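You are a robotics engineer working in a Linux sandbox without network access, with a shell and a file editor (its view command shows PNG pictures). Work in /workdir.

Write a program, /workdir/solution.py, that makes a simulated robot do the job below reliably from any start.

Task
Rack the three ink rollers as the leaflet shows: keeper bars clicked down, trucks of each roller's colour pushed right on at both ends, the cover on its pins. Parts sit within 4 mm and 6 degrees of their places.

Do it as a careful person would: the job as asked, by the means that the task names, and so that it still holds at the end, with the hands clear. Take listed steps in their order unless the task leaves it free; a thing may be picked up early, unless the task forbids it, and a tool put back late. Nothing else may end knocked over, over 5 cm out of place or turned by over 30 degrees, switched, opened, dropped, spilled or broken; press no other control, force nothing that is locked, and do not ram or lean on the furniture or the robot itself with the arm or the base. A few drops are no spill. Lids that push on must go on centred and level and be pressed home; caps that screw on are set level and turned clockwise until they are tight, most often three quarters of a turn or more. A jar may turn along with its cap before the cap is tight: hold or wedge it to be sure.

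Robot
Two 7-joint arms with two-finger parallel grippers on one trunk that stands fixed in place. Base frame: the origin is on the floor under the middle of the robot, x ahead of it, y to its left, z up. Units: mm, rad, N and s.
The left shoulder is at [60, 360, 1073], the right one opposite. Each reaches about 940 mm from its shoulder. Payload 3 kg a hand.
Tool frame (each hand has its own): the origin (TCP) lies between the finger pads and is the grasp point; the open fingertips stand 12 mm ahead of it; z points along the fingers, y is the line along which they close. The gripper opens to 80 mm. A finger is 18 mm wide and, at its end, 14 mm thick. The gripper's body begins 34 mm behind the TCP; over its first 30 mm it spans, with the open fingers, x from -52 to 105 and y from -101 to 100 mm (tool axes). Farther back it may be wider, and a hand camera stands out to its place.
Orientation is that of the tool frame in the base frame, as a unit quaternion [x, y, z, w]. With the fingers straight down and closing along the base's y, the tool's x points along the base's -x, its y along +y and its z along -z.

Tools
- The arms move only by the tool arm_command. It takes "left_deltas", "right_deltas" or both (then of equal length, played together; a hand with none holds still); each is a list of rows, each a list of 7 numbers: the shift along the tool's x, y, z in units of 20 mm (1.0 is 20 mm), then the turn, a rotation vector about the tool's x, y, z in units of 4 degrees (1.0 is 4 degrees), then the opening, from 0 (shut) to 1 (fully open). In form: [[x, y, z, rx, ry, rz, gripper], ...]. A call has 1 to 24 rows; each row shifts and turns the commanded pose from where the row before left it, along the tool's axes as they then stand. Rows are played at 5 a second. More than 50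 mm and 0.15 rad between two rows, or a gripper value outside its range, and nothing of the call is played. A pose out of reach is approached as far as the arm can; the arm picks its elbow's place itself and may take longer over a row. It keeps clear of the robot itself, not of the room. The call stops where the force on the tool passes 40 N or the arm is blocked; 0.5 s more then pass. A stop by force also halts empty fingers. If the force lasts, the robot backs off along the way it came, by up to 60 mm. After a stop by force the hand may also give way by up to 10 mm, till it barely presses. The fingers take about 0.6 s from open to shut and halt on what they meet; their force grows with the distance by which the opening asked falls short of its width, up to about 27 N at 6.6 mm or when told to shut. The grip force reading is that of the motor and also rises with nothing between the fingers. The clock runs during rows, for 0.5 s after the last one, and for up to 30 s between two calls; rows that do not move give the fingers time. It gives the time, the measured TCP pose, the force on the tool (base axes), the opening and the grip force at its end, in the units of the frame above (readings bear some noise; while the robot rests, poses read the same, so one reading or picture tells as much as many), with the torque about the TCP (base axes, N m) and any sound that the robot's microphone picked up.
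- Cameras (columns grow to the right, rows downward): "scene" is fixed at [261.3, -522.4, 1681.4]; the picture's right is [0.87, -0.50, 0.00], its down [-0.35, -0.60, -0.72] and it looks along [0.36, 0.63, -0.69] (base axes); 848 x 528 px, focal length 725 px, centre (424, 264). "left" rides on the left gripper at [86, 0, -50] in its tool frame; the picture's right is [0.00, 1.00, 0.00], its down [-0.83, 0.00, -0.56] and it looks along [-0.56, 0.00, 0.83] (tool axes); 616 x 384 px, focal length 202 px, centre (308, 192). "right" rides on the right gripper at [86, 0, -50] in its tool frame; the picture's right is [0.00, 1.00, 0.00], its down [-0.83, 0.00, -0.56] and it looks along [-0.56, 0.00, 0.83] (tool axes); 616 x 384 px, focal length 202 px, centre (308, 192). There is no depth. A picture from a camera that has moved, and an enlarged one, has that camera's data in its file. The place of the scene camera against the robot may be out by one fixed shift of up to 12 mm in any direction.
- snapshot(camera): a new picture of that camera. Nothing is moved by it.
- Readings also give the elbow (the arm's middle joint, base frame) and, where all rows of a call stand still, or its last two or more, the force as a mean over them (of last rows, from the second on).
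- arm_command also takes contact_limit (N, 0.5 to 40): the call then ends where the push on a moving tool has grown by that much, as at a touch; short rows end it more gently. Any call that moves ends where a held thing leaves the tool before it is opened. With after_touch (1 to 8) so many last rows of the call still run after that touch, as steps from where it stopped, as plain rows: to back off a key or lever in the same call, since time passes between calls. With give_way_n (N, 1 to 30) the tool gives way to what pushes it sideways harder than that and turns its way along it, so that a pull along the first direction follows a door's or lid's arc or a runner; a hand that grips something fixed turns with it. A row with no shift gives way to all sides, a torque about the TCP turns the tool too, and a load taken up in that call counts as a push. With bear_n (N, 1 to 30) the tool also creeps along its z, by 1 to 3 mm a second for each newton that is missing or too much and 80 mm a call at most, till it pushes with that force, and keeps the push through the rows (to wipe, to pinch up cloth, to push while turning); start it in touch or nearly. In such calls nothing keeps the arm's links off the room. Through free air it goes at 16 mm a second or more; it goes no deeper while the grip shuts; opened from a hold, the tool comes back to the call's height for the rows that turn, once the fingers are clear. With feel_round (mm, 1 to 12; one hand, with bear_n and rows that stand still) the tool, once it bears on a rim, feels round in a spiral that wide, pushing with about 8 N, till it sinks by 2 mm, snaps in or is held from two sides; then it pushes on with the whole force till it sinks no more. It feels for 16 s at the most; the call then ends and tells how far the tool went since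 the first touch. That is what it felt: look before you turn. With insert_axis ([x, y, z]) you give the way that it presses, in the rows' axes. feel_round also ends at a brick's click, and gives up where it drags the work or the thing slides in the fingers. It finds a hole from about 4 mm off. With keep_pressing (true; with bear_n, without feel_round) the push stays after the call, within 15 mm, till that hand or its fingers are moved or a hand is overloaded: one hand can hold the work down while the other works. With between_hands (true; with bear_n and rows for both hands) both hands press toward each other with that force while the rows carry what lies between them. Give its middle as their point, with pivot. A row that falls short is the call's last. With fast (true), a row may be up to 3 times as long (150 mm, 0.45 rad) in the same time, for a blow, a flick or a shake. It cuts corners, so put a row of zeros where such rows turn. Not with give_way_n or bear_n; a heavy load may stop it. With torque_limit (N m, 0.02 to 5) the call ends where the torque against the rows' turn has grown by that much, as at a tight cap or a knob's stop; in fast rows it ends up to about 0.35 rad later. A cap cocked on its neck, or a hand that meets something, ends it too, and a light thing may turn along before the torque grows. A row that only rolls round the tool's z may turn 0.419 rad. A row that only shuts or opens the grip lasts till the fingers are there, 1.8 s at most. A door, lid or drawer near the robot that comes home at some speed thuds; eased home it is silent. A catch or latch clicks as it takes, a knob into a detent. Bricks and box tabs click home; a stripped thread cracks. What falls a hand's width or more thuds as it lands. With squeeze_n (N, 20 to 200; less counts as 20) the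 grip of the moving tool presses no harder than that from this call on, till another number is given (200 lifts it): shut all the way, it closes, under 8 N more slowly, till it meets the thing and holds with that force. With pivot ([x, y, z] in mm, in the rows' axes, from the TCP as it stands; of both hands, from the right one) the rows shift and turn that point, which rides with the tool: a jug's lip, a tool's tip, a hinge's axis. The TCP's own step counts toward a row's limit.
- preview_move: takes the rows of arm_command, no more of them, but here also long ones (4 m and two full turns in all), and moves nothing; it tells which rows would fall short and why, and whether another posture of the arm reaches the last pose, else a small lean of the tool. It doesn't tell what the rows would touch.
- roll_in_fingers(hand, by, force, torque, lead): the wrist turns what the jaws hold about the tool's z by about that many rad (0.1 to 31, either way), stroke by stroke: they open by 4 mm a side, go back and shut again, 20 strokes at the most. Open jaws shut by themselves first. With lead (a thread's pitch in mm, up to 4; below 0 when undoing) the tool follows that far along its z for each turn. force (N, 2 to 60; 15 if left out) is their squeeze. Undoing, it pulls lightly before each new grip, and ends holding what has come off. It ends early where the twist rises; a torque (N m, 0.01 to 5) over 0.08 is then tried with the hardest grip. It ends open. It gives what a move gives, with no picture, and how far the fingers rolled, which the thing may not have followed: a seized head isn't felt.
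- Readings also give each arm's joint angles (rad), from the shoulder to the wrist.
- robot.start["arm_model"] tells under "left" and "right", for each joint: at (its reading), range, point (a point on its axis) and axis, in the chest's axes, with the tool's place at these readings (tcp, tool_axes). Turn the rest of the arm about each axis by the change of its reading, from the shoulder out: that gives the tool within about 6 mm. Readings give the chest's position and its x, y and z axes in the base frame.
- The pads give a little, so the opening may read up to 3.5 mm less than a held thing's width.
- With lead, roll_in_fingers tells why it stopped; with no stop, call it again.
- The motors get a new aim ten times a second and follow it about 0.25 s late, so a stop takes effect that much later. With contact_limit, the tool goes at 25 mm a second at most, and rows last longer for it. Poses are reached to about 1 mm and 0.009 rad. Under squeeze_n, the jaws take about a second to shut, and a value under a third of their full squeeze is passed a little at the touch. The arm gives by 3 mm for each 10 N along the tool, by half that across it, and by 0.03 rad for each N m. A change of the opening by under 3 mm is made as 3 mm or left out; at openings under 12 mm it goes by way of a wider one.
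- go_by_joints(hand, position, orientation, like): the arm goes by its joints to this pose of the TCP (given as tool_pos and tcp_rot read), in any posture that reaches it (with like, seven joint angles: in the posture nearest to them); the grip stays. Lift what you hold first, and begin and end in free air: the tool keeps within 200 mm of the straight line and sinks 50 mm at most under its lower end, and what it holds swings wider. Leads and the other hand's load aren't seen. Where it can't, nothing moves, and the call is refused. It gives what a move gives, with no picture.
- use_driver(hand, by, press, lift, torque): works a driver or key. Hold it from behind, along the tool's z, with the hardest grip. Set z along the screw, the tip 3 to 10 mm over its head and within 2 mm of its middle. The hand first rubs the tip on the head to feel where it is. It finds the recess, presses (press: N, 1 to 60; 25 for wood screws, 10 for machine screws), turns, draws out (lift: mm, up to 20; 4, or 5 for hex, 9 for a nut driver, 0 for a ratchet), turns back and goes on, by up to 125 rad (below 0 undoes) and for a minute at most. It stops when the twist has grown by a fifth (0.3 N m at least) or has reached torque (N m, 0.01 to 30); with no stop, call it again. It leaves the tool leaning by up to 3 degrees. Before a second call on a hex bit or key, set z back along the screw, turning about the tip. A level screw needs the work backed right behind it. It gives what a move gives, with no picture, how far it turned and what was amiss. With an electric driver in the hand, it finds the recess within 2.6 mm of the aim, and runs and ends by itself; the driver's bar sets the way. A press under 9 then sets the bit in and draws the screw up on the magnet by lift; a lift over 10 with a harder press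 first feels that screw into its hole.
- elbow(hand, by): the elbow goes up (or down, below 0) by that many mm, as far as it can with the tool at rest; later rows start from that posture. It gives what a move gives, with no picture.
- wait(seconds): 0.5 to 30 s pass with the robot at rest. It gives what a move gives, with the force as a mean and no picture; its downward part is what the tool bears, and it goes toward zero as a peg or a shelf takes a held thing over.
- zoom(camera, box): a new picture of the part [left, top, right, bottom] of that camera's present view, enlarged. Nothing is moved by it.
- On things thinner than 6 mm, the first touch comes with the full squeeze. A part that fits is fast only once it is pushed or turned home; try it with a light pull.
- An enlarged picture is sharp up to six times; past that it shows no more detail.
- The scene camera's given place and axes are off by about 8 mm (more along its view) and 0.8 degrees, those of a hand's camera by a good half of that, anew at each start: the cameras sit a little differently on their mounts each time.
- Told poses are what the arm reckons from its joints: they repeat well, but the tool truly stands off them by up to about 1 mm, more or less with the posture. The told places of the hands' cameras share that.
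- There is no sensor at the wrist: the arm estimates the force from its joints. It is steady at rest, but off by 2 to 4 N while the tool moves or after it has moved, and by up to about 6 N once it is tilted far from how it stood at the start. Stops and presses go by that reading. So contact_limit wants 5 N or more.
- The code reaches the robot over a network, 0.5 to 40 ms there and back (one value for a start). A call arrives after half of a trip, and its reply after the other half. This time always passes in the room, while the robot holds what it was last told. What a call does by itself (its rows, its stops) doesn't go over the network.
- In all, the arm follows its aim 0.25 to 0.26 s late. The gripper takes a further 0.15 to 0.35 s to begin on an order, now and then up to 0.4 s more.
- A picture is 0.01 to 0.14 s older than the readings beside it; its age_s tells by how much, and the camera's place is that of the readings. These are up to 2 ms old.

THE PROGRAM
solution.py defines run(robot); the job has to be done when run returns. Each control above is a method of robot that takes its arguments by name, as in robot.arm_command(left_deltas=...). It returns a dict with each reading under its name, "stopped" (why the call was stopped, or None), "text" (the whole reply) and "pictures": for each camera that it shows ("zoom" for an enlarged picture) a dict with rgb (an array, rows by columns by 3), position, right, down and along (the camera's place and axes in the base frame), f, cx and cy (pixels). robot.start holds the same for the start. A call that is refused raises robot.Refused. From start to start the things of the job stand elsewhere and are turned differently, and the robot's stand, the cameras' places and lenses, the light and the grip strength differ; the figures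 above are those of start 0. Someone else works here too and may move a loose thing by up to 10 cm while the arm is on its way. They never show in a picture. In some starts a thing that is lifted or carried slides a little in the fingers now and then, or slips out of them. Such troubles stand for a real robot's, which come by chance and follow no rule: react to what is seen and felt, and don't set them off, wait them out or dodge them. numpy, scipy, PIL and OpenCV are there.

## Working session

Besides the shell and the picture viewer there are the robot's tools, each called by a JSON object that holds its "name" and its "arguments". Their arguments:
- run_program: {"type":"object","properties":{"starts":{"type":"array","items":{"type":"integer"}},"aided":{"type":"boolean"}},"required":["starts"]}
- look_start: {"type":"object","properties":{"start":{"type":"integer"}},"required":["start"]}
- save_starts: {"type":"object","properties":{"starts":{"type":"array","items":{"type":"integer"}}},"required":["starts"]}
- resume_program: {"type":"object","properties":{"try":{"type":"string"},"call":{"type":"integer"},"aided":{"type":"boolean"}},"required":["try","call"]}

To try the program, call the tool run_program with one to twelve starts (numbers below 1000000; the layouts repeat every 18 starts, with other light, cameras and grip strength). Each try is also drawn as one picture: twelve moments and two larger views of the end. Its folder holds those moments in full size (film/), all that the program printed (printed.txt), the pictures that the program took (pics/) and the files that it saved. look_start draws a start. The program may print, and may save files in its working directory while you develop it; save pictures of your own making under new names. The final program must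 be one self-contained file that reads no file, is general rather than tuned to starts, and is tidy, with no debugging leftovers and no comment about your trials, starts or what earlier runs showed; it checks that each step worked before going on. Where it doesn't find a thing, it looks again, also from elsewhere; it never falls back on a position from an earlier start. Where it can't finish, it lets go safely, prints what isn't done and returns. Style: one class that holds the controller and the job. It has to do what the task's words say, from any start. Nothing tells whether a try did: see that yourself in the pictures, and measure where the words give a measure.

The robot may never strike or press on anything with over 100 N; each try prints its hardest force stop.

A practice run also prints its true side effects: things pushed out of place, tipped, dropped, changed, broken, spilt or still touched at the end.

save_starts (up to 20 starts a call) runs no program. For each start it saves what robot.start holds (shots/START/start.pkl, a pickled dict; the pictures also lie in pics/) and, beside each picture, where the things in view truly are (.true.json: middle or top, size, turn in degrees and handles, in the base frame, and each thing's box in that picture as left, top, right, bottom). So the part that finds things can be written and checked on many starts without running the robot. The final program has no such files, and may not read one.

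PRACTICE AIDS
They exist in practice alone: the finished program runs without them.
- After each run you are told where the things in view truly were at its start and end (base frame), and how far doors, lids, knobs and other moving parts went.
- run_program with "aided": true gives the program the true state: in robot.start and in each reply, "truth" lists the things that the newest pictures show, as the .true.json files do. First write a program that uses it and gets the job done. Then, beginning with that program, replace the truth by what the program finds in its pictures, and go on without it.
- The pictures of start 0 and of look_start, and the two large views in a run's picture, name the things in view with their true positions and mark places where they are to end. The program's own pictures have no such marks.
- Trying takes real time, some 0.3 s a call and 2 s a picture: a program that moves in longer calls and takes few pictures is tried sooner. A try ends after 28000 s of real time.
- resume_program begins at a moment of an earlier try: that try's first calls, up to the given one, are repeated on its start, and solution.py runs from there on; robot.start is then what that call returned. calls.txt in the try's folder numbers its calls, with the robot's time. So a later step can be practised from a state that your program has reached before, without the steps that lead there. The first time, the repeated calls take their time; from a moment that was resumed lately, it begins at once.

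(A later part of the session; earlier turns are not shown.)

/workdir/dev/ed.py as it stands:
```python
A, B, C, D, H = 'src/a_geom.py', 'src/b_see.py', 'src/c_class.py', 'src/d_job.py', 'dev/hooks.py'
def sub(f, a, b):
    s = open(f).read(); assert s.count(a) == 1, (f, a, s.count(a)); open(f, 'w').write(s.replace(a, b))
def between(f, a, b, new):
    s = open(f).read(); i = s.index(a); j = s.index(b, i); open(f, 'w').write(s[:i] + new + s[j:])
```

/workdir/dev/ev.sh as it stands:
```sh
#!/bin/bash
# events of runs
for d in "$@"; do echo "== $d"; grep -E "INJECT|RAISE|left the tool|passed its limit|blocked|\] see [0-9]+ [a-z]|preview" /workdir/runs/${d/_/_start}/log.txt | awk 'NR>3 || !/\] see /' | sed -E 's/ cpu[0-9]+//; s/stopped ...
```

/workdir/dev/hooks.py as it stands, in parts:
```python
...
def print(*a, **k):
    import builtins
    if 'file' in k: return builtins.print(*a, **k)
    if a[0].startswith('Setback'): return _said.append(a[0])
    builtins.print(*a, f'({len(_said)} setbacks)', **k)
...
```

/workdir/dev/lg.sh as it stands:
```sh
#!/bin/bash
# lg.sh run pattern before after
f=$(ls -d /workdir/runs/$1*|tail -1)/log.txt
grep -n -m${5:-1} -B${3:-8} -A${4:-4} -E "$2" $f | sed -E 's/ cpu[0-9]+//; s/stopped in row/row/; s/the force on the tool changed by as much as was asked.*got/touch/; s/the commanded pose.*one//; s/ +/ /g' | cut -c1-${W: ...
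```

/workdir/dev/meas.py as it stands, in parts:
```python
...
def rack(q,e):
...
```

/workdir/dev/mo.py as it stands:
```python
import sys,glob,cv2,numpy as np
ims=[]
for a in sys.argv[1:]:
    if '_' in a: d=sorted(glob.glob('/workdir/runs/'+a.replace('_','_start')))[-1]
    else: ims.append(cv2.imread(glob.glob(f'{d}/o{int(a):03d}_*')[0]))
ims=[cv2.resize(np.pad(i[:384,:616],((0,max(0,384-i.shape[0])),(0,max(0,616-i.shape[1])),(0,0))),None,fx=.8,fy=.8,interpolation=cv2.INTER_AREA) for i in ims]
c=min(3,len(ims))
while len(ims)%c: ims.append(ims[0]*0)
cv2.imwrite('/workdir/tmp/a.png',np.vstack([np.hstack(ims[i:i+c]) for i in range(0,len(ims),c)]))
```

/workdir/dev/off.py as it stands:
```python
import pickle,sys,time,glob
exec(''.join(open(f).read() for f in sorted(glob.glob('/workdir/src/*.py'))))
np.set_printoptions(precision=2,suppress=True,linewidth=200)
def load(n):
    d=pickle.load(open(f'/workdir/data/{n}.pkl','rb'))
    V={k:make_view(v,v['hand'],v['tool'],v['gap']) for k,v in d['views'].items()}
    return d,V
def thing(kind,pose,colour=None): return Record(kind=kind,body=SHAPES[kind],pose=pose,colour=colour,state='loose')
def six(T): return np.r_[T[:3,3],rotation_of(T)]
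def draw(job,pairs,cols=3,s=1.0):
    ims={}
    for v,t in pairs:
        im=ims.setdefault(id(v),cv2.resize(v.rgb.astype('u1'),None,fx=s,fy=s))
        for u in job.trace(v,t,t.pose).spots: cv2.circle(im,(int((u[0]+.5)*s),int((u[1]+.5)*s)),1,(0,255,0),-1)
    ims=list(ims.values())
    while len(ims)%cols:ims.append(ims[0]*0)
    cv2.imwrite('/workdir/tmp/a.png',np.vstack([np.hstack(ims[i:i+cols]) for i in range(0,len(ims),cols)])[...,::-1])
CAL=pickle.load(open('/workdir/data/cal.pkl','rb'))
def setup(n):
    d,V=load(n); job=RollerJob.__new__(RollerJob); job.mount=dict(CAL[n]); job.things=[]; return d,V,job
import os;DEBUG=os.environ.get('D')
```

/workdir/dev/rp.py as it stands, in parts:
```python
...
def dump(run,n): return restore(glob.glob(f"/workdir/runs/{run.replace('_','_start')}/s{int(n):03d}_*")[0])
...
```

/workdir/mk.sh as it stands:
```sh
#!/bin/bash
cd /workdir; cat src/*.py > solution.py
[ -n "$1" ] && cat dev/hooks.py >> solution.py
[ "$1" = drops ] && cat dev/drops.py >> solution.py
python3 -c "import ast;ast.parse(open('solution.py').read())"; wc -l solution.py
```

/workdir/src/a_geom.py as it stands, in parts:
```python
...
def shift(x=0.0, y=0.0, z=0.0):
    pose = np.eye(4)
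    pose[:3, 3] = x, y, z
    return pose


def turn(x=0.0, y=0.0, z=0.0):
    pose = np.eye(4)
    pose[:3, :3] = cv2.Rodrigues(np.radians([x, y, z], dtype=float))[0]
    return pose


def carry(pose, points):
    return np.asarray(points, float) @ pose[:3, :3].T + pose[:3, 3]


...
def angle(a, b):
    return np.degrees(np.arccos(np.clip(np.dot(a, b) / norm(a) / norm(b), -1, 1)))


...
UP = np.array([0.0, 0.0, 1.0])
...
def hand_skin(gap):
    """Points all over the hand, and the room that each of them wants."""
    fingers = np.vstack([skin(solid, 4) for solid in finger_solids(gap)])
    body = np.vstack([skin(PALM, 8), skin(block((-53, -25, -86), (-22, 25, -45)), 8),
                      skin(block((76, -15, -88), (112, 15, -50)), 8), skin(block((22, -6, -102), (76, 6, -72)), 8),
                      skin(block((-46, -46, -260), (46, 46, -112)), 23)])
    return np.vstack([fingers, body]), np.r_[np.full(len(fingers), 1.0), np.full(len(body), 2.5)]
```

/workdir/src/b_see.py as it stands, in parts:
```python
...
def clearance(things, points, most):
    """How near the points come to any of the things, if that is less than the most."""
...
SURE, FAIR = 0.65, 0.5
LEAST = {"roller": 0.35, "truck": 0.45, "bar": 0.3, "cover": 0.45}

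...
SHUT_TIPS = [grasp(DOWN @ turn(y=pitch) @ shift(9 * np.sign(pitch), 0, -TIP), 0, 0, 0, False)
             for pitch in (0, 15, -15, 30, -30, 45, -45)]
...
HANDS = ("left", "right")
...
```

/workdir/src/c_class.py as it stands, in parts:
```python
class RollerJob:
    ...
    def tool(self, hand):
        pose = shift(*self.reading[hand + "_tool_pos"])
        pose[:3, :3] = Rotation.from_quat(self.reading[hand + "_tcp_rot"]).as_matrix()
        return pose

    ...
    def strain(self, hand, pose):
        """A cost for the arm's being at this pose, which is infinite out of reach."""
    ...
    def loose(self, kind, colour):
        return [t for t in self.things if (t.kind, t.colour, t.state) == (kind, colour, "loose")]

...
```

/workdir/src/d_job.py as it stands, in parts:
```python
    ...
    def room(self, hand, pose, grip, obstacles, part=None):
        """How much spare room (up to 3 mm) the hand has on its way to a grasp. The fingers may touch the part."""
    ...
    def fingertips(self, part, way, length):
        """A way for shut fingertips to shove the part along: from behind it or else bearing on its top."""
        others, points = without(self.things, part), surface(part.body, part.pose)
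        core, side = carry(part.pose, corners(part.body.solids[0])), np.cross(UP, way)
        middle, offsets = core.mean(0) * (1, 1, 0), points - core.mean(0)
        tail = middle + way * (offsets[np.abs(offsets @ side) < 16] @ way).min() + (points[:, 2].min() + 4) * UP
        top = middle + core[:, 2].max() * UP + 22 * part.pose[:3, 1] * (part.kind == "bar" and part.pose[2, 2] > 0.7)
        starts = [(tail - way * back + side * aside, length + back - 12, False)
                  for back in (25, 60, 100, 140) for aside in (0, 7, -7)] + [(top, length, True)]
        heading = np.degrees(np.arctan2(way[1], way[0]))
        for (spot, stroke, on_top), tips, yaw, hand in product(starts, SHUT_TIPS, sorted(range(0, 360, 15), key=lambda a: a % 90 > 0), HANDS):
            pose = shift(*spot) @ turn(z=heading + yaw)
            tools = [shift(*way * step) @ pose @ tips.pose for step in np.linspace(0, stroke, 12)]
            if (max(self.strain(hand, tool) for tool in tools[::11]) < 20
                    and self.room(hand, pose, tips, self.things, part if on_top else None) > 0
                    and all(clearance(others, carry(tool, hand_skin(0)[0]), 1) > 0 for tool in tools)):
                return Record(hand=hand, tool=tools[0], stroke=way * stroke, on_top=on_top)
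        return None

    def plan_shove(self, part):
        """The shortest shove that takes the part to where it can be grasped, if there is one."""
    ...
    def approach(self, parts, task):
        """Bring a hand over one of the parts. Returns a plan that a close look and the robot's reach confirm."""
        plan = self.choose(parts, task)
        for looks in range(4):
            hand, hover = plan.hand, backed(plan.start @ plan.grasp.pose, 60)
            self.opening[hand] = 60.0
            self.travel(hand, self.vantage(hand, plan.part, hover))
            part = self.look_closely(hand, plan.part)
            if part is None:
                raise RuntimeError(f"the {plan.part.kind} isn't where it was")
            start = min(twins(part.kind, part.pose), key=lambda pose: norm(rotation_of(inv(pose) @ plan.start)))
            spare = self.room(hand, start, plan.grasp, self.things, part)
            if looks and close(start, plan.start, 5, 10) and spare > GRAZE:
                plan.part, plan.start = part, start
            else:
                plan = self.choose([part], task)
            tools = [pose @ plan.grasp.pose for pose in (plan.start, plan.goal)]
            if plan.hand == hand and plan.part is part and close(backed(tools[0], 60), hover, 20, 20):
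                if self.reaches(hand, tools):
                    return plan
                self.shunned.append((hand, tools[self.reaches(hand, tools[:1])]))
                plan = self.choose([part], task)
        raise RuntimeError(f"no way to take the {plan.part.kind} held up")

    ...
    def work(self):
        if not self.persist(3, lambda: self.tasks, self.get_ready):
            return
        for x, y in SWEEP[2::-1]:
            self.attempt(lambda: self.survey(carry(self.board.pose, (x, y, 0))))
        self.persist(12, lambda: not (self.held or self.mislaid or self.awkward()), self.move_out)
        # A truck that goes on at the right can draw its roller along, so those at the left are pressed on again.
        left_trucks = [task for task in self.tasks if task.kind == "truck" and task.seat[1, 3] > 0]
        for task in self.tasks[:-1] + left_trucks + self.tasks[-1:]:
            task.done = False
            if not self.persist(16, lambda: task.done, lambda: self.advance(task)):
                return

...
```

```bash
cd /workdir && export OMP_NUM_THREADS=1; cat > tmp/e.py <<'EOF'
exec(open('dev/ed.py').read())
between(D, "        starts = [(tail - way * back", "            pose = shift(*spot) @ turn(z=heading + yaw)", '''        behind = [(tail - way * back + side * aside, length + back - 12, False)
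                  for aside in (0, 7, -7, 17, -17) for back in (25, 60, 100, 140)]
        heading, yaws = np.degrees(np.arctan2(way[1], way[0])), sorted(range(0, 360, 15), key=lambda yaw: yaw % 90 > 0)
        for (spot, stroke, on_top), yaw, tips, hand in product(behind[:12] + [(top, length, True)] + behind[12:],
                                                               yaws, SHUT_TIPS, HANDS):
''')
sub(D, '''            tools = [shift(*way * step) @ pose @ tips.pose for step in np.linspace(0, stroke, 12)]
            if (max(self.strain(hand, tool) for tool in tools[::11]) < 20
                    and self.room(hand, pose, tips, self.things, part if on_top else None) > 0
                    and all(clearance(others, carry(tool, hand_skin(0)[0]), 1) > 0 for tool in tools)):
                return Record(hand=hand, tool=tools[0], stroke=way * stroke, on_top=on_top)
''', '''            tool = pose @ tips.pose
            if (all(self.strain(hand, shift(*way * step) @ tool) < 20 for step in (0, stroke))
                    and self.room(hand, pose, tips, self.things, part if on_top else None) > 0
                    and all(clearance(others, carry(tool, hand_skin(0)[0]) + way * step, 1) > 0
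                            for step in np.linspace(0, stroke, 12))):
                return Record(hand=hand, tool=tool, stroke=way * stroke, on_top=on_top)
''')
sub(D, '''            if part is None:
                raise''', '''            if part is None:
                self.shunned.append((hand, hover))
                raise''')
sub(D, "            task.done = False\n", "            task.done, self.shunned = False, []\n")
sub(B, '"bar": 0.3, "cover": 0.45}', '"bar": 0.3, "cover": 0.4}')
EOF
python3 tmp/e.py; cat > tmp/q.py <<'EOF'
exec(open('/workdir/dev/rp.py').read())
job,v=dump('029_121',64)
part=job.loose('truck','blue')[0]; t0=time.time(); s=job.plan_shove(part); print(time.time()-t0, s and (s.hand,s.on_top,s.stroke,carry(inv(job.rack.pose),s.tool[:3,3]),angle(-UP,s.tool[:3,2]),job.heading(s.hand,s.tool)))
EOF
python3 tmp/q.py & python3 dev/t18.py truck 'range(150)'; wait; ./mk.sh drops
```

```text
4 ok x602 the right blue truck truck(229,-218 ax129 flat) right topTrue tilt15 [ -0. -25.] 25 2
5 ok x602 the left black truck truck(17,-111 ax109 flat) left topFalse tilt30 [-25.   0.] 38 7
24.71757197380066 ('left', False, array([63.  , -0.03,  0.  ]), array([ 18.21, 123.33,  18.75]), np.float64(44.999999999999986), (np.float64(74.9770077963421), np.float64(127.77964390285786)))
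32 ok x602 the right blue truck truck(227,243 ax152 flat) left topTrue tilt30 [ 0. 25.] 25 3
38 ok x602 the left red truck truck(111,70 ax66 ) left topFalse tilt30 [ 0. 25.] 38 2
67 ok x602 the right black truck truck(16,-105 ax125 ) left topFalse tilt45 [80. -0.] 208 40
114 BAD x602 the right blue truck truck(-21,106 ax129 ) 58
truck 1 of 150
1800 solution.py
```

{"name": "run_program", "arguments": {"starts": [121,127,128,129,130,131], "aided": true}}

```text
start 121: the program ran to its end; ended at 1290 s after 632 calls; force stops 0; side effects: none; picture: runs/030_start121/film.png
truly, at the start (base frame, mm): black ink roller middle [647.0, 434.0, 773.0], turned 0.0 degrees; black roller truck middle [747.0, -33.0, 766.0], turned 91.0 degrees; black roller truck middle [775.0, -74.0, 767.0], turned -31.0 degrees; red ink roller middle [647.0, 374.0, 773.0], turned 0.0 degrees; red roller truck middle [723.0, -115.0, 766.0], turned -90.0 degrees; red roller truck middle [776.0, -165.0, 766.0], turned -90.0 degrees; blue ink roller middle [647.0, 494.0, 773.0], turned 0.0 degrees; blue roller truck middle [723.0, -165.0, 766.0], turned -90.0 degrees; blue roller truck middle [792.0, -14.0, 766.0], turned -170.0 degrees; dust cover middle [592.0, -120.0, 774.0], turned -90.0 degrees; keeper bar middle [732.0, 160.0, 762.0], turned 0.0 degrees; keeper bar middle [764.0, 194.0, 759.0], turned 171.0 degrees; roller rack middle [602.0, 160.0, 789.0], turned -90.0 degrees; roller board middle [647.0, 160.0, 757.0], turned -90.0 degrees
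truly, at the end (base frame, mm): black ink roller middle [546.0, 161.0, 808.0], turned -90.0 degrees; black roller truck middle [546.0, 257.0, 807.0], turned 90.0 degrees; black roller truck middle [547.0, 62.0, 807.0], turned 90.0 degrees; red ink roller middle [603.0, 161.0, 808.0], turned -90.0 degrees; red roller truck middle [603.0, 257.0, 807.0], turned -90.0 degrees; red roller truck middle [603.0, 62.0, 807.0], turned -90.0 degrees; blue ink roller middle [658.0, 161.0, 808.0], turned -90.0 degrees; blue roller truck middle [658.0, 62.0, 807.0], turned -90.0 degrees; blue roller truck middle [658.0, 258.0, 807.0], turned 90.0 degrees; dust cover middle [602.0, 160.0, 844.0], turned -90.0 degrees; keeper bar middle [602.0, 243.0, 829.0], turned -90.0 degrees; keeper bar middle [602.0, 76.0, 829.0], turned 90.0 degrees; roller rack middle [602.0, 160.0, 789.0], turned -90.0 degrees
The rollers are racked and covered. (10 setbacks)
time 1290 cpu 438 (10 setbacks)

start 127: the program ran to its end; ended at 863 s after 350 calls; force stops 5, the hardest at 46 N; side effects: none; picture: runs/030_start127/film.png
truly, at the start (base frame, mm): black ink roller middle [647.0, 484.0, 773.0], turned 0.0 degrees; black roller truck middle [726.0, 33.0, 766.0], turned 26.0 degrees; black roller truck middle [774.0, -65.0, 766.0], turned -90.0 degrees; red ink roller middle [647.0, 424.0, 773.0], turned 0.0 degrees; red roller truck middle [721.0, -65.0, 766.0], turned -90.0 degrees; red roller truck middle [774.0, -115.0, 766.0], turned -90.0 degrees; blue ink roller middle [647.0, 544.0, 773.0], turned 0.0 degrees; blue roller truck middle [721.0, -115.0, 766.0], turned -90.0 degrees; blue roller truck middle [775.0, 30.0, 766.0], turned 31.0 degrees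; dust cover middle [592.0, -70.0, 774.0], turned -90.0 degrees; keeper bar middle [732.0, 210.0, 762.0], turned 0.0 degrees; keeper bar middle [777.0, 210.0, 762.0], turned 0.0 degrees; roller rack middle [602.0, 210.0, 789.0], turned -90.0 degrees; roller board middle [647.0, 210.0, 757.0], turned -90.0 degrees
truly, at the end (base frame, mm): black ink roller middle [545.0, 210.0, 808.0], turned -90.0 degrees; black roller truck middle [727.0, 30.0, 766.0], turned 26.0 degrees; black roller truck middle [774.0, -65.0, 766.0], turned -90.0 degrees; red ink roller middle [601.0, 210.0, 808.0], turned -90.0 degrees; red roller truck middle [721.0, -65.0, 766.0], turned -90.0 degrees; red roller truck middle [774.0, -115.0, 766.0], turned -90.0 degrees; blue ink roller middle [657.0, 211.0, 808.0], turned -90.0 degrees; blue roller truck middle [721.0, -115.0, 766.0], turned -90.0 degrees; blue roller truck middle [776.0, 28.0, 766.0], turned 31.0 degrees; dust cover middle [592.0, -70.0, 774.0], turned -90.0 degrees; keeper bar middle [626.0, 273.0, 832.0], turned 74.0 degrees; keeper bar middle [605.0, 344.0, 789.0], turned -122.0 degrees; roller rack middle [601.0, 210.0, 789.0], turned -89.0 degrees
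Not done: the left keeper bar, the right keeper bar, the left black truck, the left red truck, the left blue truck, the right black truck, the right red truck, the right blue truck, the cover. (17 setbacks)
time 862 cpu 260 (17 setbacks)

start 128: the program ran to its end; ended at 822 s after 487 calls; force stops 1, the hardest at 43 N; side effects: none; picture: runs/030_start128/film.png
truly, at the start (base frame, mm): black ink roller middle [697.0, 484.0, 773.0], turned 0.0 degrees; black roller truck middle [771.0, -15.0, 766.0], turned -90.0 degrees; black roller truck middle [824.0, -65.0, 766.0], turned -90.0 degrees; red ink roller middle [697.0, 424.0, 773.0], turned 0.0 degrees; red roller truck middle [771.0, -65.0, 766.0], turned -90.0 degrees; red roller truck middle [824.0, -115.0, 766.0], turned -90.0 degrees; blue ink roller middle [697.0, 544.0, 773.0], turned 0.0 degrees; blue roller truck middle [771.0, -115.0, 766.0], turned -90.0 degrees; blue roller truck middle [799.0, 87.0, 766.0], turned 175.0 degrees; dust cover middle [642.0, -70.0, 774.0], turned -90.0 degrees; keeper bar middle [782.0, 210.0, 762.0], turned 0.0 degrees; keeper bar middle [827.0, 210.0, 762.0], turned 0.0 degrees; roller rack middle [652.0, 210.0, 789.0], turned -90.0 degrees; roller board middle [697.0, 210.0, 757.0], turned -90.0 degrees; roller leaflet middle [972.0, 198.0, 873.0], turned -92.0 degrees
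truly, at the end (base frame, mm): black ink roller middle [580.0, 208.0, 808.0], turned -102.0 degrees; black roller truck middle [384.0, -21.0, 747.0], turned -83.0 degrees; black roller truck middle [440.0, 259.0, 754.0], turned -180.0 degrees; red ink roller middle [634.0, 196.0, 808.0], turned -103.0 degrees; red roller truck middle [656.0, 291.0, 807.0], turned -102.0 degrees; red roller truck middle [826.0, -115.0, 766.0], turned -90.0 degrees; blue ink roller middle [690.0, 185.0, 808.0], turned -102.0 degrees; blue roller truck middle [773.0, -115.0, 766.0], turned -90.0 degrees; blue roller truck middle [711.0, 280.0, 807.0], turned -102.0 degrees; dust cover middle [643.0, -70.0, 774.0], turned -90.0 degrees; keeper bar middle [652.0, 278.0, 829.0], turned 77.0 degrees; keeper bar middle [618.0, 116.0, 833.0], turned -104.0 degrees; roller rack middle [634.0, 196.0, 789.0], turned -102.0 degrees; roller board middle [697.0, 210.0, 757.0], turned -90.0 degrees; roller leaflet middle [972.0, 198.0, 873.0], turned -92.0 degrees
Not done: the right black truck, the right red truck, the right blue truck, the cover. (21 setbacks)
time 822 cpu 92 (21 setbacks)

start 129: the program ran to its end; ended at 962 s after 601 calls; force stops 0; side effects: none; picture: runs/030_start129/film.png
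truly, at the start (base frame, mm): black ink roller middle [647.0, 434.0, 773.0], turned 0.0 degrees; black roller truck middle [685.0, 54.0, 766.0], turned -167.0 degrees; black roller truck middle [776.0, -115.0, 766.0], turned -90.0 degrees; red ink roller middle [647.0, 374.0, 773.0], turned 0.0 degrees; red roller truck middle [721.0, -115.0, 766.0], turned -90.0 degrees; red roller truck middle [776.0, -165.0, 766.0], turned -90.0 degrees; blue ink roller middle [647.0, 494.0, 773.0], turned 0.0 degrees; blue roller truck middle [723.0, -165.0, 766.0], turned -90.0 degrees; blue roller truck middle [773.0, 17.0, 766.0], turned 88.0 degrees; dust cover middle [592.0, -120.0, 774.0], turned -90.0 degrees; keeper bar middle [738.0, 194.0, 759.0], turned 177.0 degrees; keeper bar middle [777.0, 160.0, 762.0], turned 0.0 degrees; roller rack middle [602.0, 160.0, 789.0], turned -90.0 degrees
truly, at the end (base frame, mm): black ink roller middle [546.0, 160.0, 808.0], turned -90.0 degrees; black roller truck middle [546.0, 62.0, 807.0], turned -90.0 degrees; red ink roller middle [602.0, 161.0, 808.0], turned -90.0 degrees; red roller truck middle [602.0, 257.0, 807.0], turned -90.0 degrees; red roller truck middle [602.0, 62.0, 807.0], turned -90.0 degrees; blue ink roller middle [658.0, 161.0, 808.0], turned -90.0 degrees; blue roller truck middle [658.0, 258.0, 807.0], turned 90.0 degrees; blue roller truck middle [658.0, 62.0, 807.0], turned 90.0 degrees; dust cover middle [601.0, 161.0, 844.0], turned -90.0 degrees; keeper bar middle [602.0, 243.0, 829.0], turned 90.0 degrees; keeper bar middle [602.0, 76.0, 829.0], turned -90.0 degrees; roller rack middle [602.0, 160.0, 789.0], turned -90.0 degrees
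The rollers are racked and covered. (7 setbacks)
time 962 cpu 71 (7 setbacks)

start 130: the program ran to its end; ended at 1085 s after 639 calls; force stops 1, the hardest at 40 N; side effects: none; picture: runs/030_start130/film.png
truly, at the start (base frame, mm): black ink roller middle [647.0, 484.0, 773.0], turned 0.0 degrees; black roller truck middle [692.0, 61.0, 766.0], turned 58.0 degrees; black roller truck middle [774.0, -65.0, 766.0], turned -90.0 degrees; red ink roller middle [647.0, 424.0, 773.0], turned 0.0 degrees; red roller truck middle [721.0, -65.0, 766.0], turned -90.0 degrees; red roller truck middle [774.0, -115.0, 766.0], turned -90.0 degrees; blue ink roller middle [647.0, 544.0, 773.0], turned 0.0 degrees; blue roller truck middle [721.0, -115.0, 766.0], turned -90.0 degrees; blue roller truck middle [761.0, 86.0, 766.0], turned 162.0 degrees; dust cover middle [592.0, -70.0, 774.0], turned -90.0 degrees; keeper bar middle [732.0, 210.0, 762.0], turned 0.0 degrees; keeper bar middle [790.0, 266.0, 759.0], turned 71.0 degrees; roller rack middle [602.0, 210.0, 789.0], turned -90.0 degrees; roller board middle [647.0, 210.0, 757.0], turned -90.0 degrees
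truly, at the end (base frame, mm): black ink roller middle [546.0, 212.0, 808.0], turned -90.0 degrees; black roller truck middle [546.0, 308.0, 807.0], turned 90.0 degrees; black roller truck middle [546.0, 112.0, 807.0], turned -90.0 degrees; red ink roller middle [603.0, 209.0, 808.0], turned -90.0 degrees; red roller truck middle [603.0, 308.0, 807.0], turned -90.0 degrees; red roller truck middle [603.0, 113.0, 807.0], turned -90.0 degrees; blue ink roller middle [658.0, 212.0, 808.0], turned -90.0 degrees; blue roller truck middle [659.0, 308.0, 807.0], turned -90.0 degrees; blue roller truck middle [658.0, 113.0, 807.0], turned 90.0 degrees; dust cover middle [603.0, 210.0, 844.0], turned -90.0 degrees; keeper bar middle [602.0, 294.0, 829.0], turned 90.0 degrees; keeper bar middle [603.0, 127.0, 829.0], turned -90.0 degrees; roller rack middle [602.0, 210.0, 789.0], turned -90.0 degrees
The rollers are racked and covered. (9 setbacks)
time 1085 cpu 134 (9 setbacks)

start 131: the program ran to its end; ended at 777 s after 500 calls; force stops 1, the hardest at 40 N; side effects: none; picture: runs/030_start131/film.png
truly, at the start (base frame, mm): black ink roller middle [647.0, 434.0, 773.0], turned 0.0 degrees; black roller truck middle [701.0, 37.0, 766.0], turned 163.0 degrees; black roller truck middle [774.0, -115.0, 766.0], turned -90.0 degrees; red ink roller middle [647.0, 374.0, 773.0], turned 0.0 degrees; red roller truck middle [721.0, -115.0, 766.0], turned -90.0 degrees; red roller truck middle [774.0, -165.0, 766.0], turned -90.0 degrees; blue ink roller middle [647.0, 494.0, 773.0], turned 0.0 degrees; blue roller truck middle [721.0, -165.0, 766.0], turned -90.0 degrees; blue roller truck middle [766.0, -9.0, 766.0], turned -64.0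 degrees; dust cover middle [592.0, -120.0, 774.0], turned -90.0 degrees; keeper bar middle [732.0, 160.0, 762.0], turned 0.0 degrees; keeper bar middle [777.0, 160.0, 762.0], turned 0.0 degrees; roller rack middle [602.0, 160.0, 789.0], turned -90.0 degrees; roller board middle [647.0, 160.0, 757.0], turned -90.0 degrees; roller leaflet middle [922.0, 183.0, 873.0], turned -89.0 degrees
truly, at the end (base frame, mm): black ink roller middle [546.0, 161.0, 808.0], turned -90.0 degrees; black roller truck middle [545.0, 62.0, 807.0], turned -90.0 degrees; red ink roller middle [602.0, 159.0, 808.0], turned -90.0 degrees; red roller truck middle [602.0, 258.0, 807.0], turned -90.0 degrees; red roller truck middle [602.0, 62.0, 807.0], turned -90.0 degrees; blue ink roller middle [658.0, 161.0, 808.0], turned -90.0 degrees; blue roller truck middle [658.0, 62.0, 807.0], turned -90.0 degrees; blue roller truck middle [658.0, 257.0, 807.0], turned -90.0 degrees; dust cover middle [603.0, 160.0, 844.0], turned -90.0 degrees; keeper bar middle [602.0, 243.0, 829.0], turned 90.0 degrees; keeper bar middle [602.0, 76.0, 829.0], turned -90.0 degrees; roller rack middle [602.0, 160.0, 789.0], turned -90.0 degrees
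The rollers are racked and covered. (5 setbacks)
time 777 cpu 89 (5 setbacks)
```

```bash
cd /workdir && W=150 dev/ev.sh 030_127 030_128; grep -h "left black truck" -A3 runs/030_start129/log.txt runs/030_start131/log.txt | cut -c1-140
```

```text
== 030_127
[157s] INJECT roller [55 0 84]
[164s] see 15 blue roller [54 1 58] err[-0 1 2];
[210s] INJECT bar [7 79. 136]
[264s] ! row 3 (left hand): the force on the tool passed its limit at 43 N
[265s] ! row 5 (left hand): the force on the tool passed its limit at 41 N
[267s] R advance the left hand didn't get where it was sent (row 5 (left hand): the force on the tool passed its limit at 41 N
[276s] ! row 10 (left hand): the force on the tool passed its limit at 46 N
[278s] ! row 2 (left hand): the force on the tool passed its limit at 40 N
[280s] ! row 3 (left hand): the force on the tool passed its limit at 40 N
[305s] INJECT bar [-0 84 103]
[312s] see 28 brass bar [12 143 35] err[-2 -1 -6];
[342s] R choose there is no clear way to take the bar
[346s] see 31 brass bar [9 133 47. ] err[-4 -0 17];
[372s] R advance the bar isn't where it was
[381s] see 35 brass bar [8 141 0] err[-1 6 -27];
[422s] R choose there is no clear way to take the bar
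[436s] see 38 brass bar [5 132 36] err[-3 1 8];
[462s] R advance the bar isn't where it was
[501s] see 44 brass bar [8. 143 1. ] err[2 11 -25];
[510s] R advance the bar isn't where it was
[516s] see 46 brass bar [-1 140 58] err[-12 -0 20];
[543s] R advance the bar isn't where it was
[573s] see 52 brass bar [11 134 7] err[11 11 -29];
[587s] R advance the bar isn't where it was
[615s] see 56 brass bar [24 132 0] err[19 0 -26];
[640s] R choose there is no clear way to take the bar
[646s] see 57 brass bar [-0 138. 62] err[-9 -4. 24];
[671s] R advance the bar isn't where it was
[683s] see 61 brass bar [-3 139 64] err[-12 -2 25];
[710s] see 64 blue truck [139 -381 8. ] err[21 -55 -6];
[710s] R advance the bar isn't where it was
[716s] see 65 brass bar [-4 140 58] err[-13. -1 19];
[739s] R advance the bar isn't where it was
[749s] see 69 brass bar [-4 139 64. ] err[-12 -2 25];
[776s] R advance the bar isn't where it was
[800s] see 75 brass bar [8 141 1. ] err[5 8 -25];
[814s] R advance the bar isn't where it was
[852s] see 79 black truck [-42 61 26] err[-167 242 12];
== 030_128
[201s] INJECT roller [56 -0. 83]
[217s] see 17 blue roller [56 0 55] err[0 -0 -0];
[266s] INJECT bar [-0 85. 102]
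[273s] see 23 brass bar [0. 83 69. ] err[0 -1 1];
[515s] INJECT truck [-56 -136 61. ]
[526s] see 48 black truck [-56 -106 7] err[1 -1 0];
[580s] ! row 2 (left hand): the force on the tool passed its limit at 43 N
[624s] R advance the truck isn't where it was
[633s] see 52 black truck [-53 154 7] err[-0 -1 0];
[661s] R put_down something lies where the truck was to be put down
[701s] INJECT truck [-218 -221 60]
[711s] see 55 black truck [-247 -222 -4] err[0. -1 0]; black truck [-217. -135 2] err[-0 -1. 0];
[737s] ! row 5 (left hand): the held thing left the tool; the commanded pose is now the measured one None
[762s] R measure_rack the rack isn't where it was
[790s] R measure_rack the rack isn't where it was
[793s] R measure_rack the rack isn't where it was
[796s] R measure_rack the rack isn't where it was
[798s] R measure_rack the rack isn't where it was
[801s] R measure_rack the rack isn't where it was
[804s] R measure_rack the rack isn't where it was
[806s] R measure_rack the rack isn't where it was
[809s] R measure_rack the rack isn't where it was
[812s] R measure_rack the rack isn't where it was
[815s] R measure_rack the rack isn't where it was
[817s] R measure_rack the rack isn't where it was
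[820s] R measure_rack the rack isn't where it was
[822s] R measure_rack the rack isn't where it was
[568s cpu55] drive the left black truck True [-0.3  3.2 -0. ] [0.0, 1.6, 0.9]
[572s cpu55] rack 42 0.62 moved 0.3 err[-0.6 -0.3 -0.6]
[575s cpu55]    ! stopped in row 14 (left hand): the force on the tool changed by as much as was asked; the commanded pose now lies on the r
[581s cpu55] offset 43 0.85 [-0.7  0.3 -0.1 -0.1  0.  -0.1] err[-0.3 -0.6 -0.1]
--
[350s cpu32] drive the left black truck True [0.6 2.9 0.2] [-0.8, 1.1, 0.5]
[356s cpu33] rack 33 0.67 moved 0.4 err[ 0.3 -0.6  0.8]
[359s cpu33]    ! stopped in row 14 (left hand): the force on the tool changed by as much as was asked; the commanded pose now lies on the r
[365s cpu33] offset 34 0.75 [ 0.1  0.4 -0.2 -0.1 -0.   0. ] err[ 0.4 -0.6  1. ]
```

View /workdir/runs/030_start127/film.png

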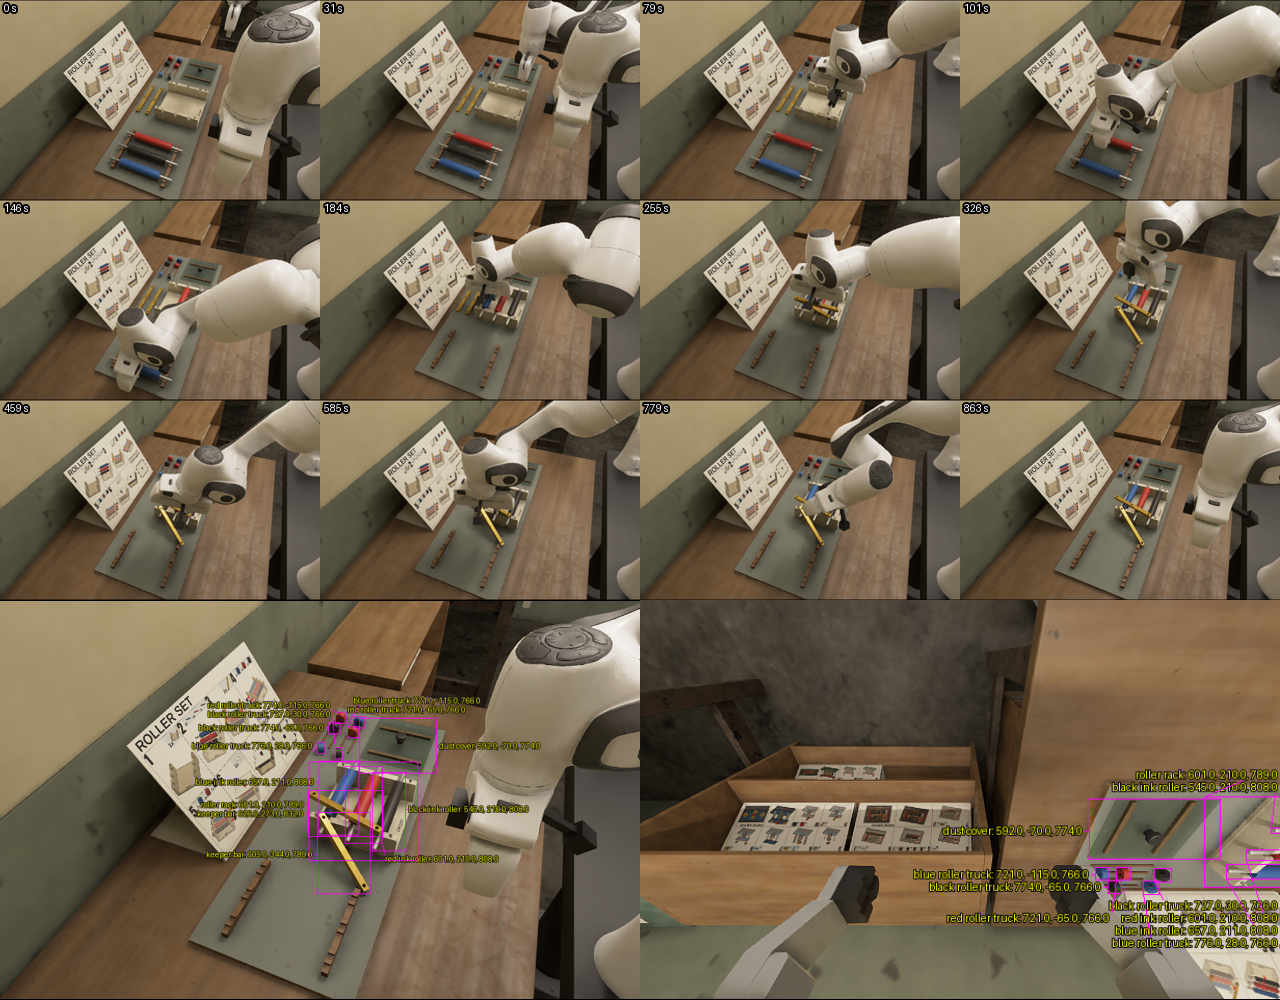

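```bash
cd /workdir && W=170 dev/lg.sh 030_start127 "INJECT bar" 0 24 1; W=190 dev/lg.sh 030_start128 "INJECT truck" 0 50 1; python3 dev/mo.py 030_127 20 21 22 28 30 32 030_128 49 50 51 56 58 60
```

```text
52:[210s] INJECT bar [ 7.1 79. 136.7]
53-[212s] lose brass bar [608.8 289.4 864.3]
54-[212s] RAISE travel the bar slipped out of the fingers
55-[217s] joints left [-0.8 0.2 1. 2.1 -0.2 0.9 0.3]
56-[217s] see 19
57-[223s] joints left [-1.1 0.4 1.3 2.1 -0.4 1. -1.1]
58-[223s] see 20
59-[229s] joints left [-0.7 0.2 0.8 2.1 -0.2 0.9 1.3]
60-[229s] see 21
61-[229s] plan brass bar left final cost 2.1 g0 [777.2 210.8 775.8] yaw 0 tilt 0 [601.7 294.1 841.8] yaw -90 tilt 0
62-[234s] see 22
63-[234s] plan brass bar left final cost 1.8 g0 [777.2 210.7 775.7] yaw 0 tilt 1 [601.7 294.1 841.8] yaw -90 tilt 0
64-[244s] pinched 5.0
65-[250s] joints left [-1. 0.7 1.2 2.2 -0.9 0.9 -0.9]
66-[250s] held 23 0.90 [ 0. 0.1 0.9 0.1 0.4 -0.1] err[-0. 0. -0.5]
67-[250s] rack 24 0.55 moved 0.2 err[-0.2 0.9 0.2]
68-[264s] ! row 3 (left hand): the force on the tool passed its limit at 43 N (the readings are from after the stop); 
69-[265s] drive the left keeper bar False [ 2.1 0.2 14.3] [0.5, -0.4, 5.3]
70-[265s] ! row 5 (left hand): the force on the tool passed its limit at 41 N (the readings are from after the stop); 
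71-[267s] RAISE advance the left hand didn't get where it was sent (row 5 (left hand): the force on the tool passed its limit at 41 N (the readings are from after the sto
72-[273s] joints left [-1.6 0.3 0.9 2.8 -0.7 0.3 0. ]
73-[276s] ! row 10 (left hand): the force on the tool passed its limit at 46 N (the readings are from after the stop); 
74-[278s] ! row 2 (left hand): the force on the tool passed its limit at 40 N (the readings are from after the stop); 
75-[280s] ! row 3 (left hand): the force on the tool passed its limit at 40 N (the readings are from after the stop); 
76-[282s] put down
108:[515s] INJECT truck [ -56.1 -136.5 61. ]
109-[516s] lose black truck [596.5 78.7 807.8]
110-[516s] RAISE advance the truck slipped out of the fingers
111-[526s] see 48 black truck [ -56.2 -106.9 7.2] err[ 1.4 -1.9 0.4];
112-[526s] plan black truck left stage cost 194.5 g15 [596.2 98.2 770.2] yaw -89 tilt 40 [443.3 73.3 757.9] yaw -90 tilt 40
113-[535s] joints left [-0.5 0.6 1. 2.1 -0.8 0.9 -1.3]
114-[535s] see 49
115-[535s] plan black truck left stage cost 196.2 g15 [594.9 98.4 770.2] yaw -90 tilt 40 [443.3 73.3 757.9] yaw -90 tilt 40
116-[552s] pinched 27.2
117-[554s] ! None pop
118-[560s] ! row 11 (left hand): touch None
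119-[566s] put down
120-[568s] plan black truck left stage cost 71.0 g13 [444.5 73.9 758.2] yaw -60 tilt 47 [434.4 77.1 762.6] yaw 0 tilt 27
121-[573s] see 50
122-[573s] plan black truck left stage cost 70.3 g13 [444.6 73.8 757.9] yaw -60 tilt 47 [434.4 77.1 762.6] yaw 0 tilt 27
123-[580s] ! row 2 (left hand): the force on the tool passed its limit at 43 N (the readings are from after the stop); 
124-[588s] pinched 26.8
125-[598s] joints left [ 1.6 0.5 -1. 2.6 -0.7 -0.2 1.5]
126-[601s] ! row 9 (left hand): touch None
127-[606s] put down
128-[608s] plan black truck right final cost 8.6 g3 [433.9 75.9 760. ] yaw 1 tilt 8 [596.5 105.2 813.4] yaw 90 tilt 8
129-[613s] unwound [ 0.1 -0. -0.1 2.5 -0. 0.6 0. ]
130-[624s] see 51
131-[624s] lose black truck [440.2 76. 754.7]
132-[624s] RAISE advance the truck isn't where it was
133-[633s] see 52 black truck [-53.8 154.1 7.2] err[-0.3 -1.9 0.1];
134-[633s] plan black truck left stage cost 133.9 g20 [598.7 364.2 768.3] yaw -90 tilt 10 [444.3 167.1 756.4] yaw -180 tilt 10
135-[640s] see 53
136-[640s] plan black truck left stage cost 131.2 g20 [599.3 365.5 768.2] yaw -90 tilt 10 [444.3 167.1 756.4] yaw -180 tilt 10
137-[651s] pinched 27.0
138-[658s] ! row 13 (left hand): touch None
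139-[661s] RAISE put_down something lies where the truck was to be put down
140-[668s] ! row 11 (left hand): touch None
141-[674s] put down
142-[674s] plan black truck left stage cost 91.2 g13 [438.3 -12.5 758.2] yaw -180 tilt 47 [434.5 -12.9 762.5] yaw 0 tilt 27
143-[680s] see 54
144-[680s] plan black truck left stage cost 89.7 g13 [437.6 -12.9 757.2] yaw -181 tilt 44 [434.5 -12.9 762.5] yaw 0 tilt 27
145-[690s] pinched 26.8
146-[701s] INJECT truck [-218.6 -221.8 60.5]
147-[703s] lose black truck [442.9 -12.7 805.5]
148-[703s] RAISE travel the truck slipped out of the fingers
149-[711s] see 55 black truck [-247.6 -222.4 -4.8] err[ 0. -1.5 0.4]; black truck [-217. -135.9 2.4] err[-0.4 -1. 0.5];
150-[711s] plan black truck left stage cost 100.0 g13 [408.3 -16.4 758. ] yaw -45 tilt 47 [434.1 257.1 762.7] yaw 0 tilt 27
151-[723s] see 56
152-[723s] plan black truck left stage cost 97.8 g13 [406.3 -17.2 757.6] yaw -76 tilt 47 [434.1 257.1 762.7] yaw 0 tilt 27
153-[728s] see 57
154-[736s] pinched 27.2
155-[737s] ! row 5 (left hand): the held thing left the tool; 
156-[738s] lose black truck [407.4 8.5 818.1]
157-[738s] RAISE travel the truck slipped out of the fingers
158-[740s] plan black truck right final cost 9.4 g1 [430.8 72.9 759. ] yaw 1 tilt 0 [596.5 106.8 812.7] yaw 90 tilt 0
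```

View /workdir/tmp/a.png

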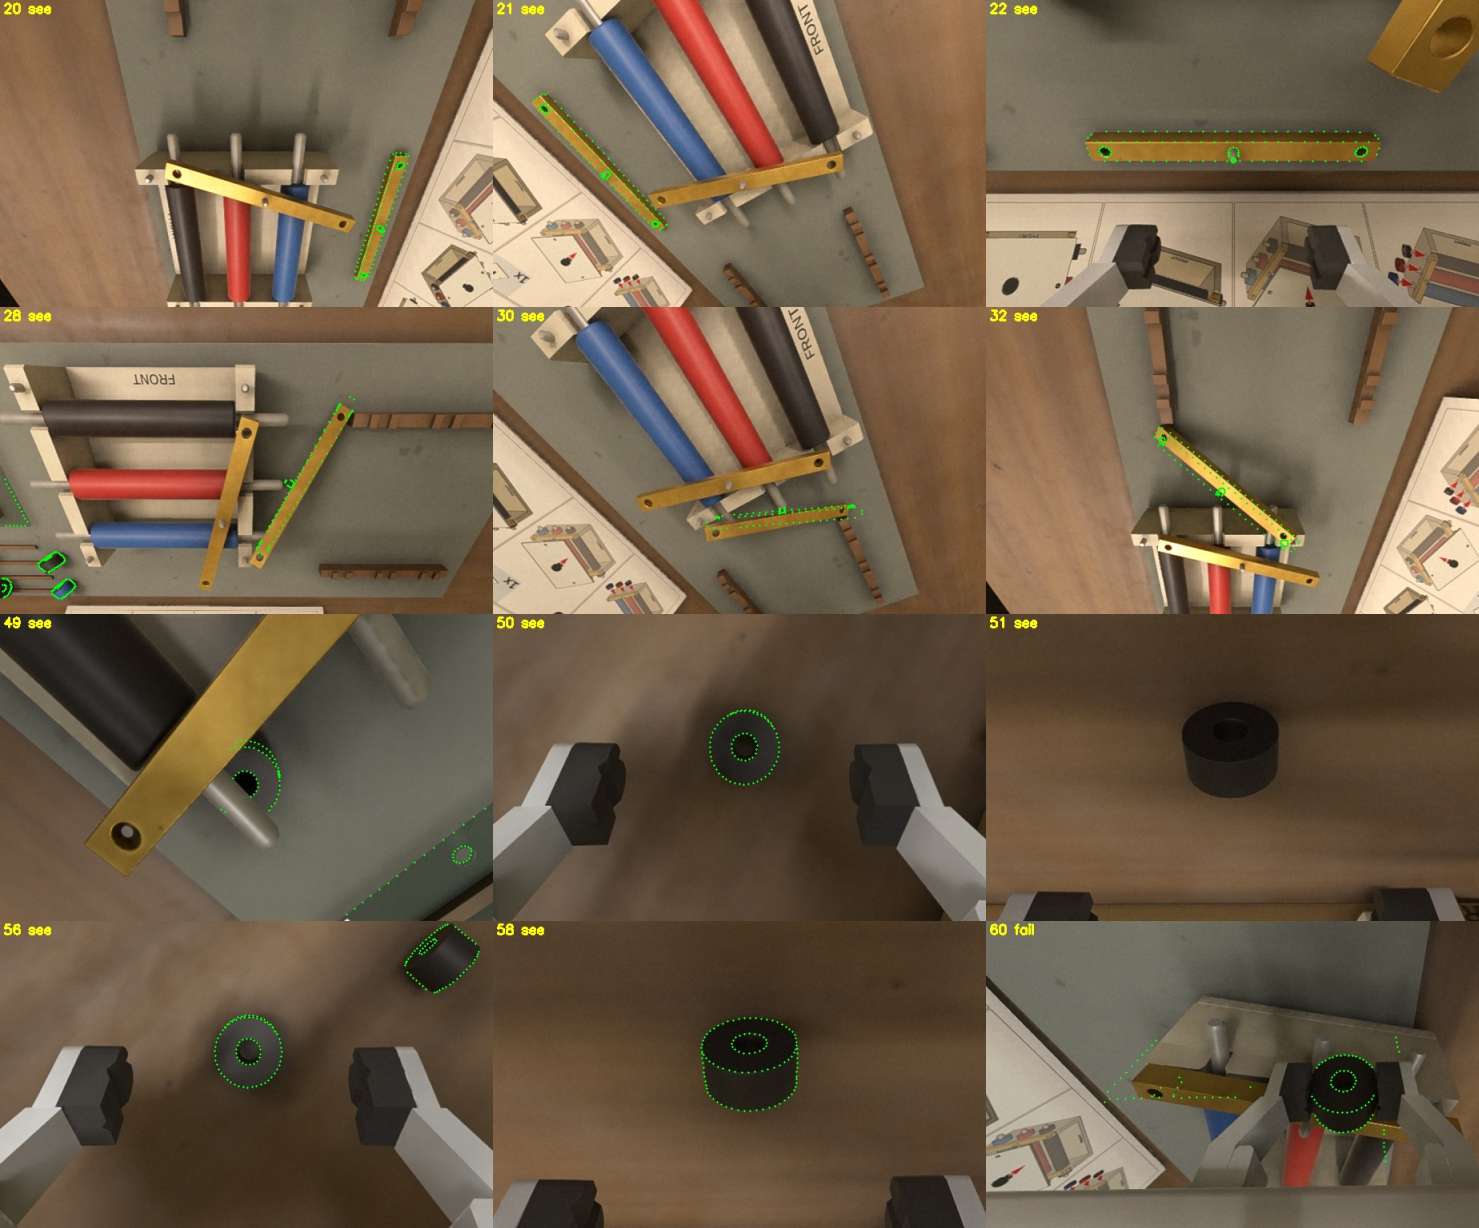

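```bash
cd /workdir && export OMP_NUM_THREADS=1; cat > tmp/q.py <<'EOF'
exec(open('/workdir/dev/rp.py').read())
for n in range(47,63):
    job,v=dump('030_128',n)
    print(n,v.hand,[(np.round(x['centre']).tolist(),x.get('turn')) for x in job.truth if 'rack' in x['name'] or 'bar' in x['name']])
print(job.truth[0])
EOF
python3 tmp/q.py; python3 dev/mo.py 030_128 48 52 53 55 61 62
```

```text
47 right [([652.0, 293.0, 829.0], None), ([652.0, 126.0, 829.0], None), ([652.0, 210.0, 789.0], None)]
48 left [([652.0, 293.0, 829.0], None), ([652.0, 126.0, 829.0], None), ([652.0, 210.0, 789.0], None)]
49 left [([652.0, 293.0, 829.0], None), ([652.0, 126.0, 829.0], None), ([652.0, 210.0, 789.0], None)]
50 left [([652.0, 277.0, 829.0], None), ([618.0, 116.0, 834.0], None), ([634.0, 196.0, 789.0], None)]
51 right [([652.0, 278.0, 829.0], None), ([618.0, 116.0, 833.0], None), ([634.0, 196.0, 789.0], None)]
52 left [([652.0, 278.0, 829.0], None), ([618.0, 116.0, 833.0], None), ([634.0, 196.0, 789.0], None)]
53 left [([652.0, 278.0, 829.0], None), ([618.0, 116.0, 833.0], None), ([634.0, 196.0, 789.0], None)]
54 left [([652.0, 278.0, 829.0], None), ([618.0, 116.0, 833.0], None), ([634.0, 196.0, 789.0], None)]
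55 right [([652.0, 278.0, 829.0], None), ([618.0, 116.0, 833.0], None), ([634.0, 196.0, 789.0], None)]
56 left [([652.0, 278.0, 829.0], None), ([618.0, 116.0, 833.0], None), ([634.0, 196.0, 789.0], None)]
57 left [([652.0, 278.0, 829.0], None), ([618.0, 116.0, 833.0], None), ([634.0, 196.0, 789.0], None)]
58 right [([652.0, 278.0, 829.0], None), ([618.0, 116.0, 833.0], None), ([634.0, 196.0, 789.0], None)]
59 right [([652.0, 278.0, 829.0], None), ([618.0, 116.0, 833.0], None), ([634.0, 196.0, 789.0], None)]
60 right [([652.0, 278.0, 829.0], None), ([618.0, 116.0, 833.0], None), ([634.0, 196.0, 789.0], None)]
61 left [([652.0, 278.0, 829.0], None), ([618.0, 116.0, 833.0], None), ([634.0, 196.0, 789.0], None)]
62 left [([652.0, 278.0, 829.0], None), ([618.0, 116.0, 833.0], None), ([634.0, 196.0, 789.0], None)]
{'name': 'black ink roller', 'centre': [580.0, 208.0, 808.0], 'size': [236.0, 28.0, 28.0], 'yaw': -102.0, 'tilt': 11, 'foot_top_z': [791.0, 824.0]}
```

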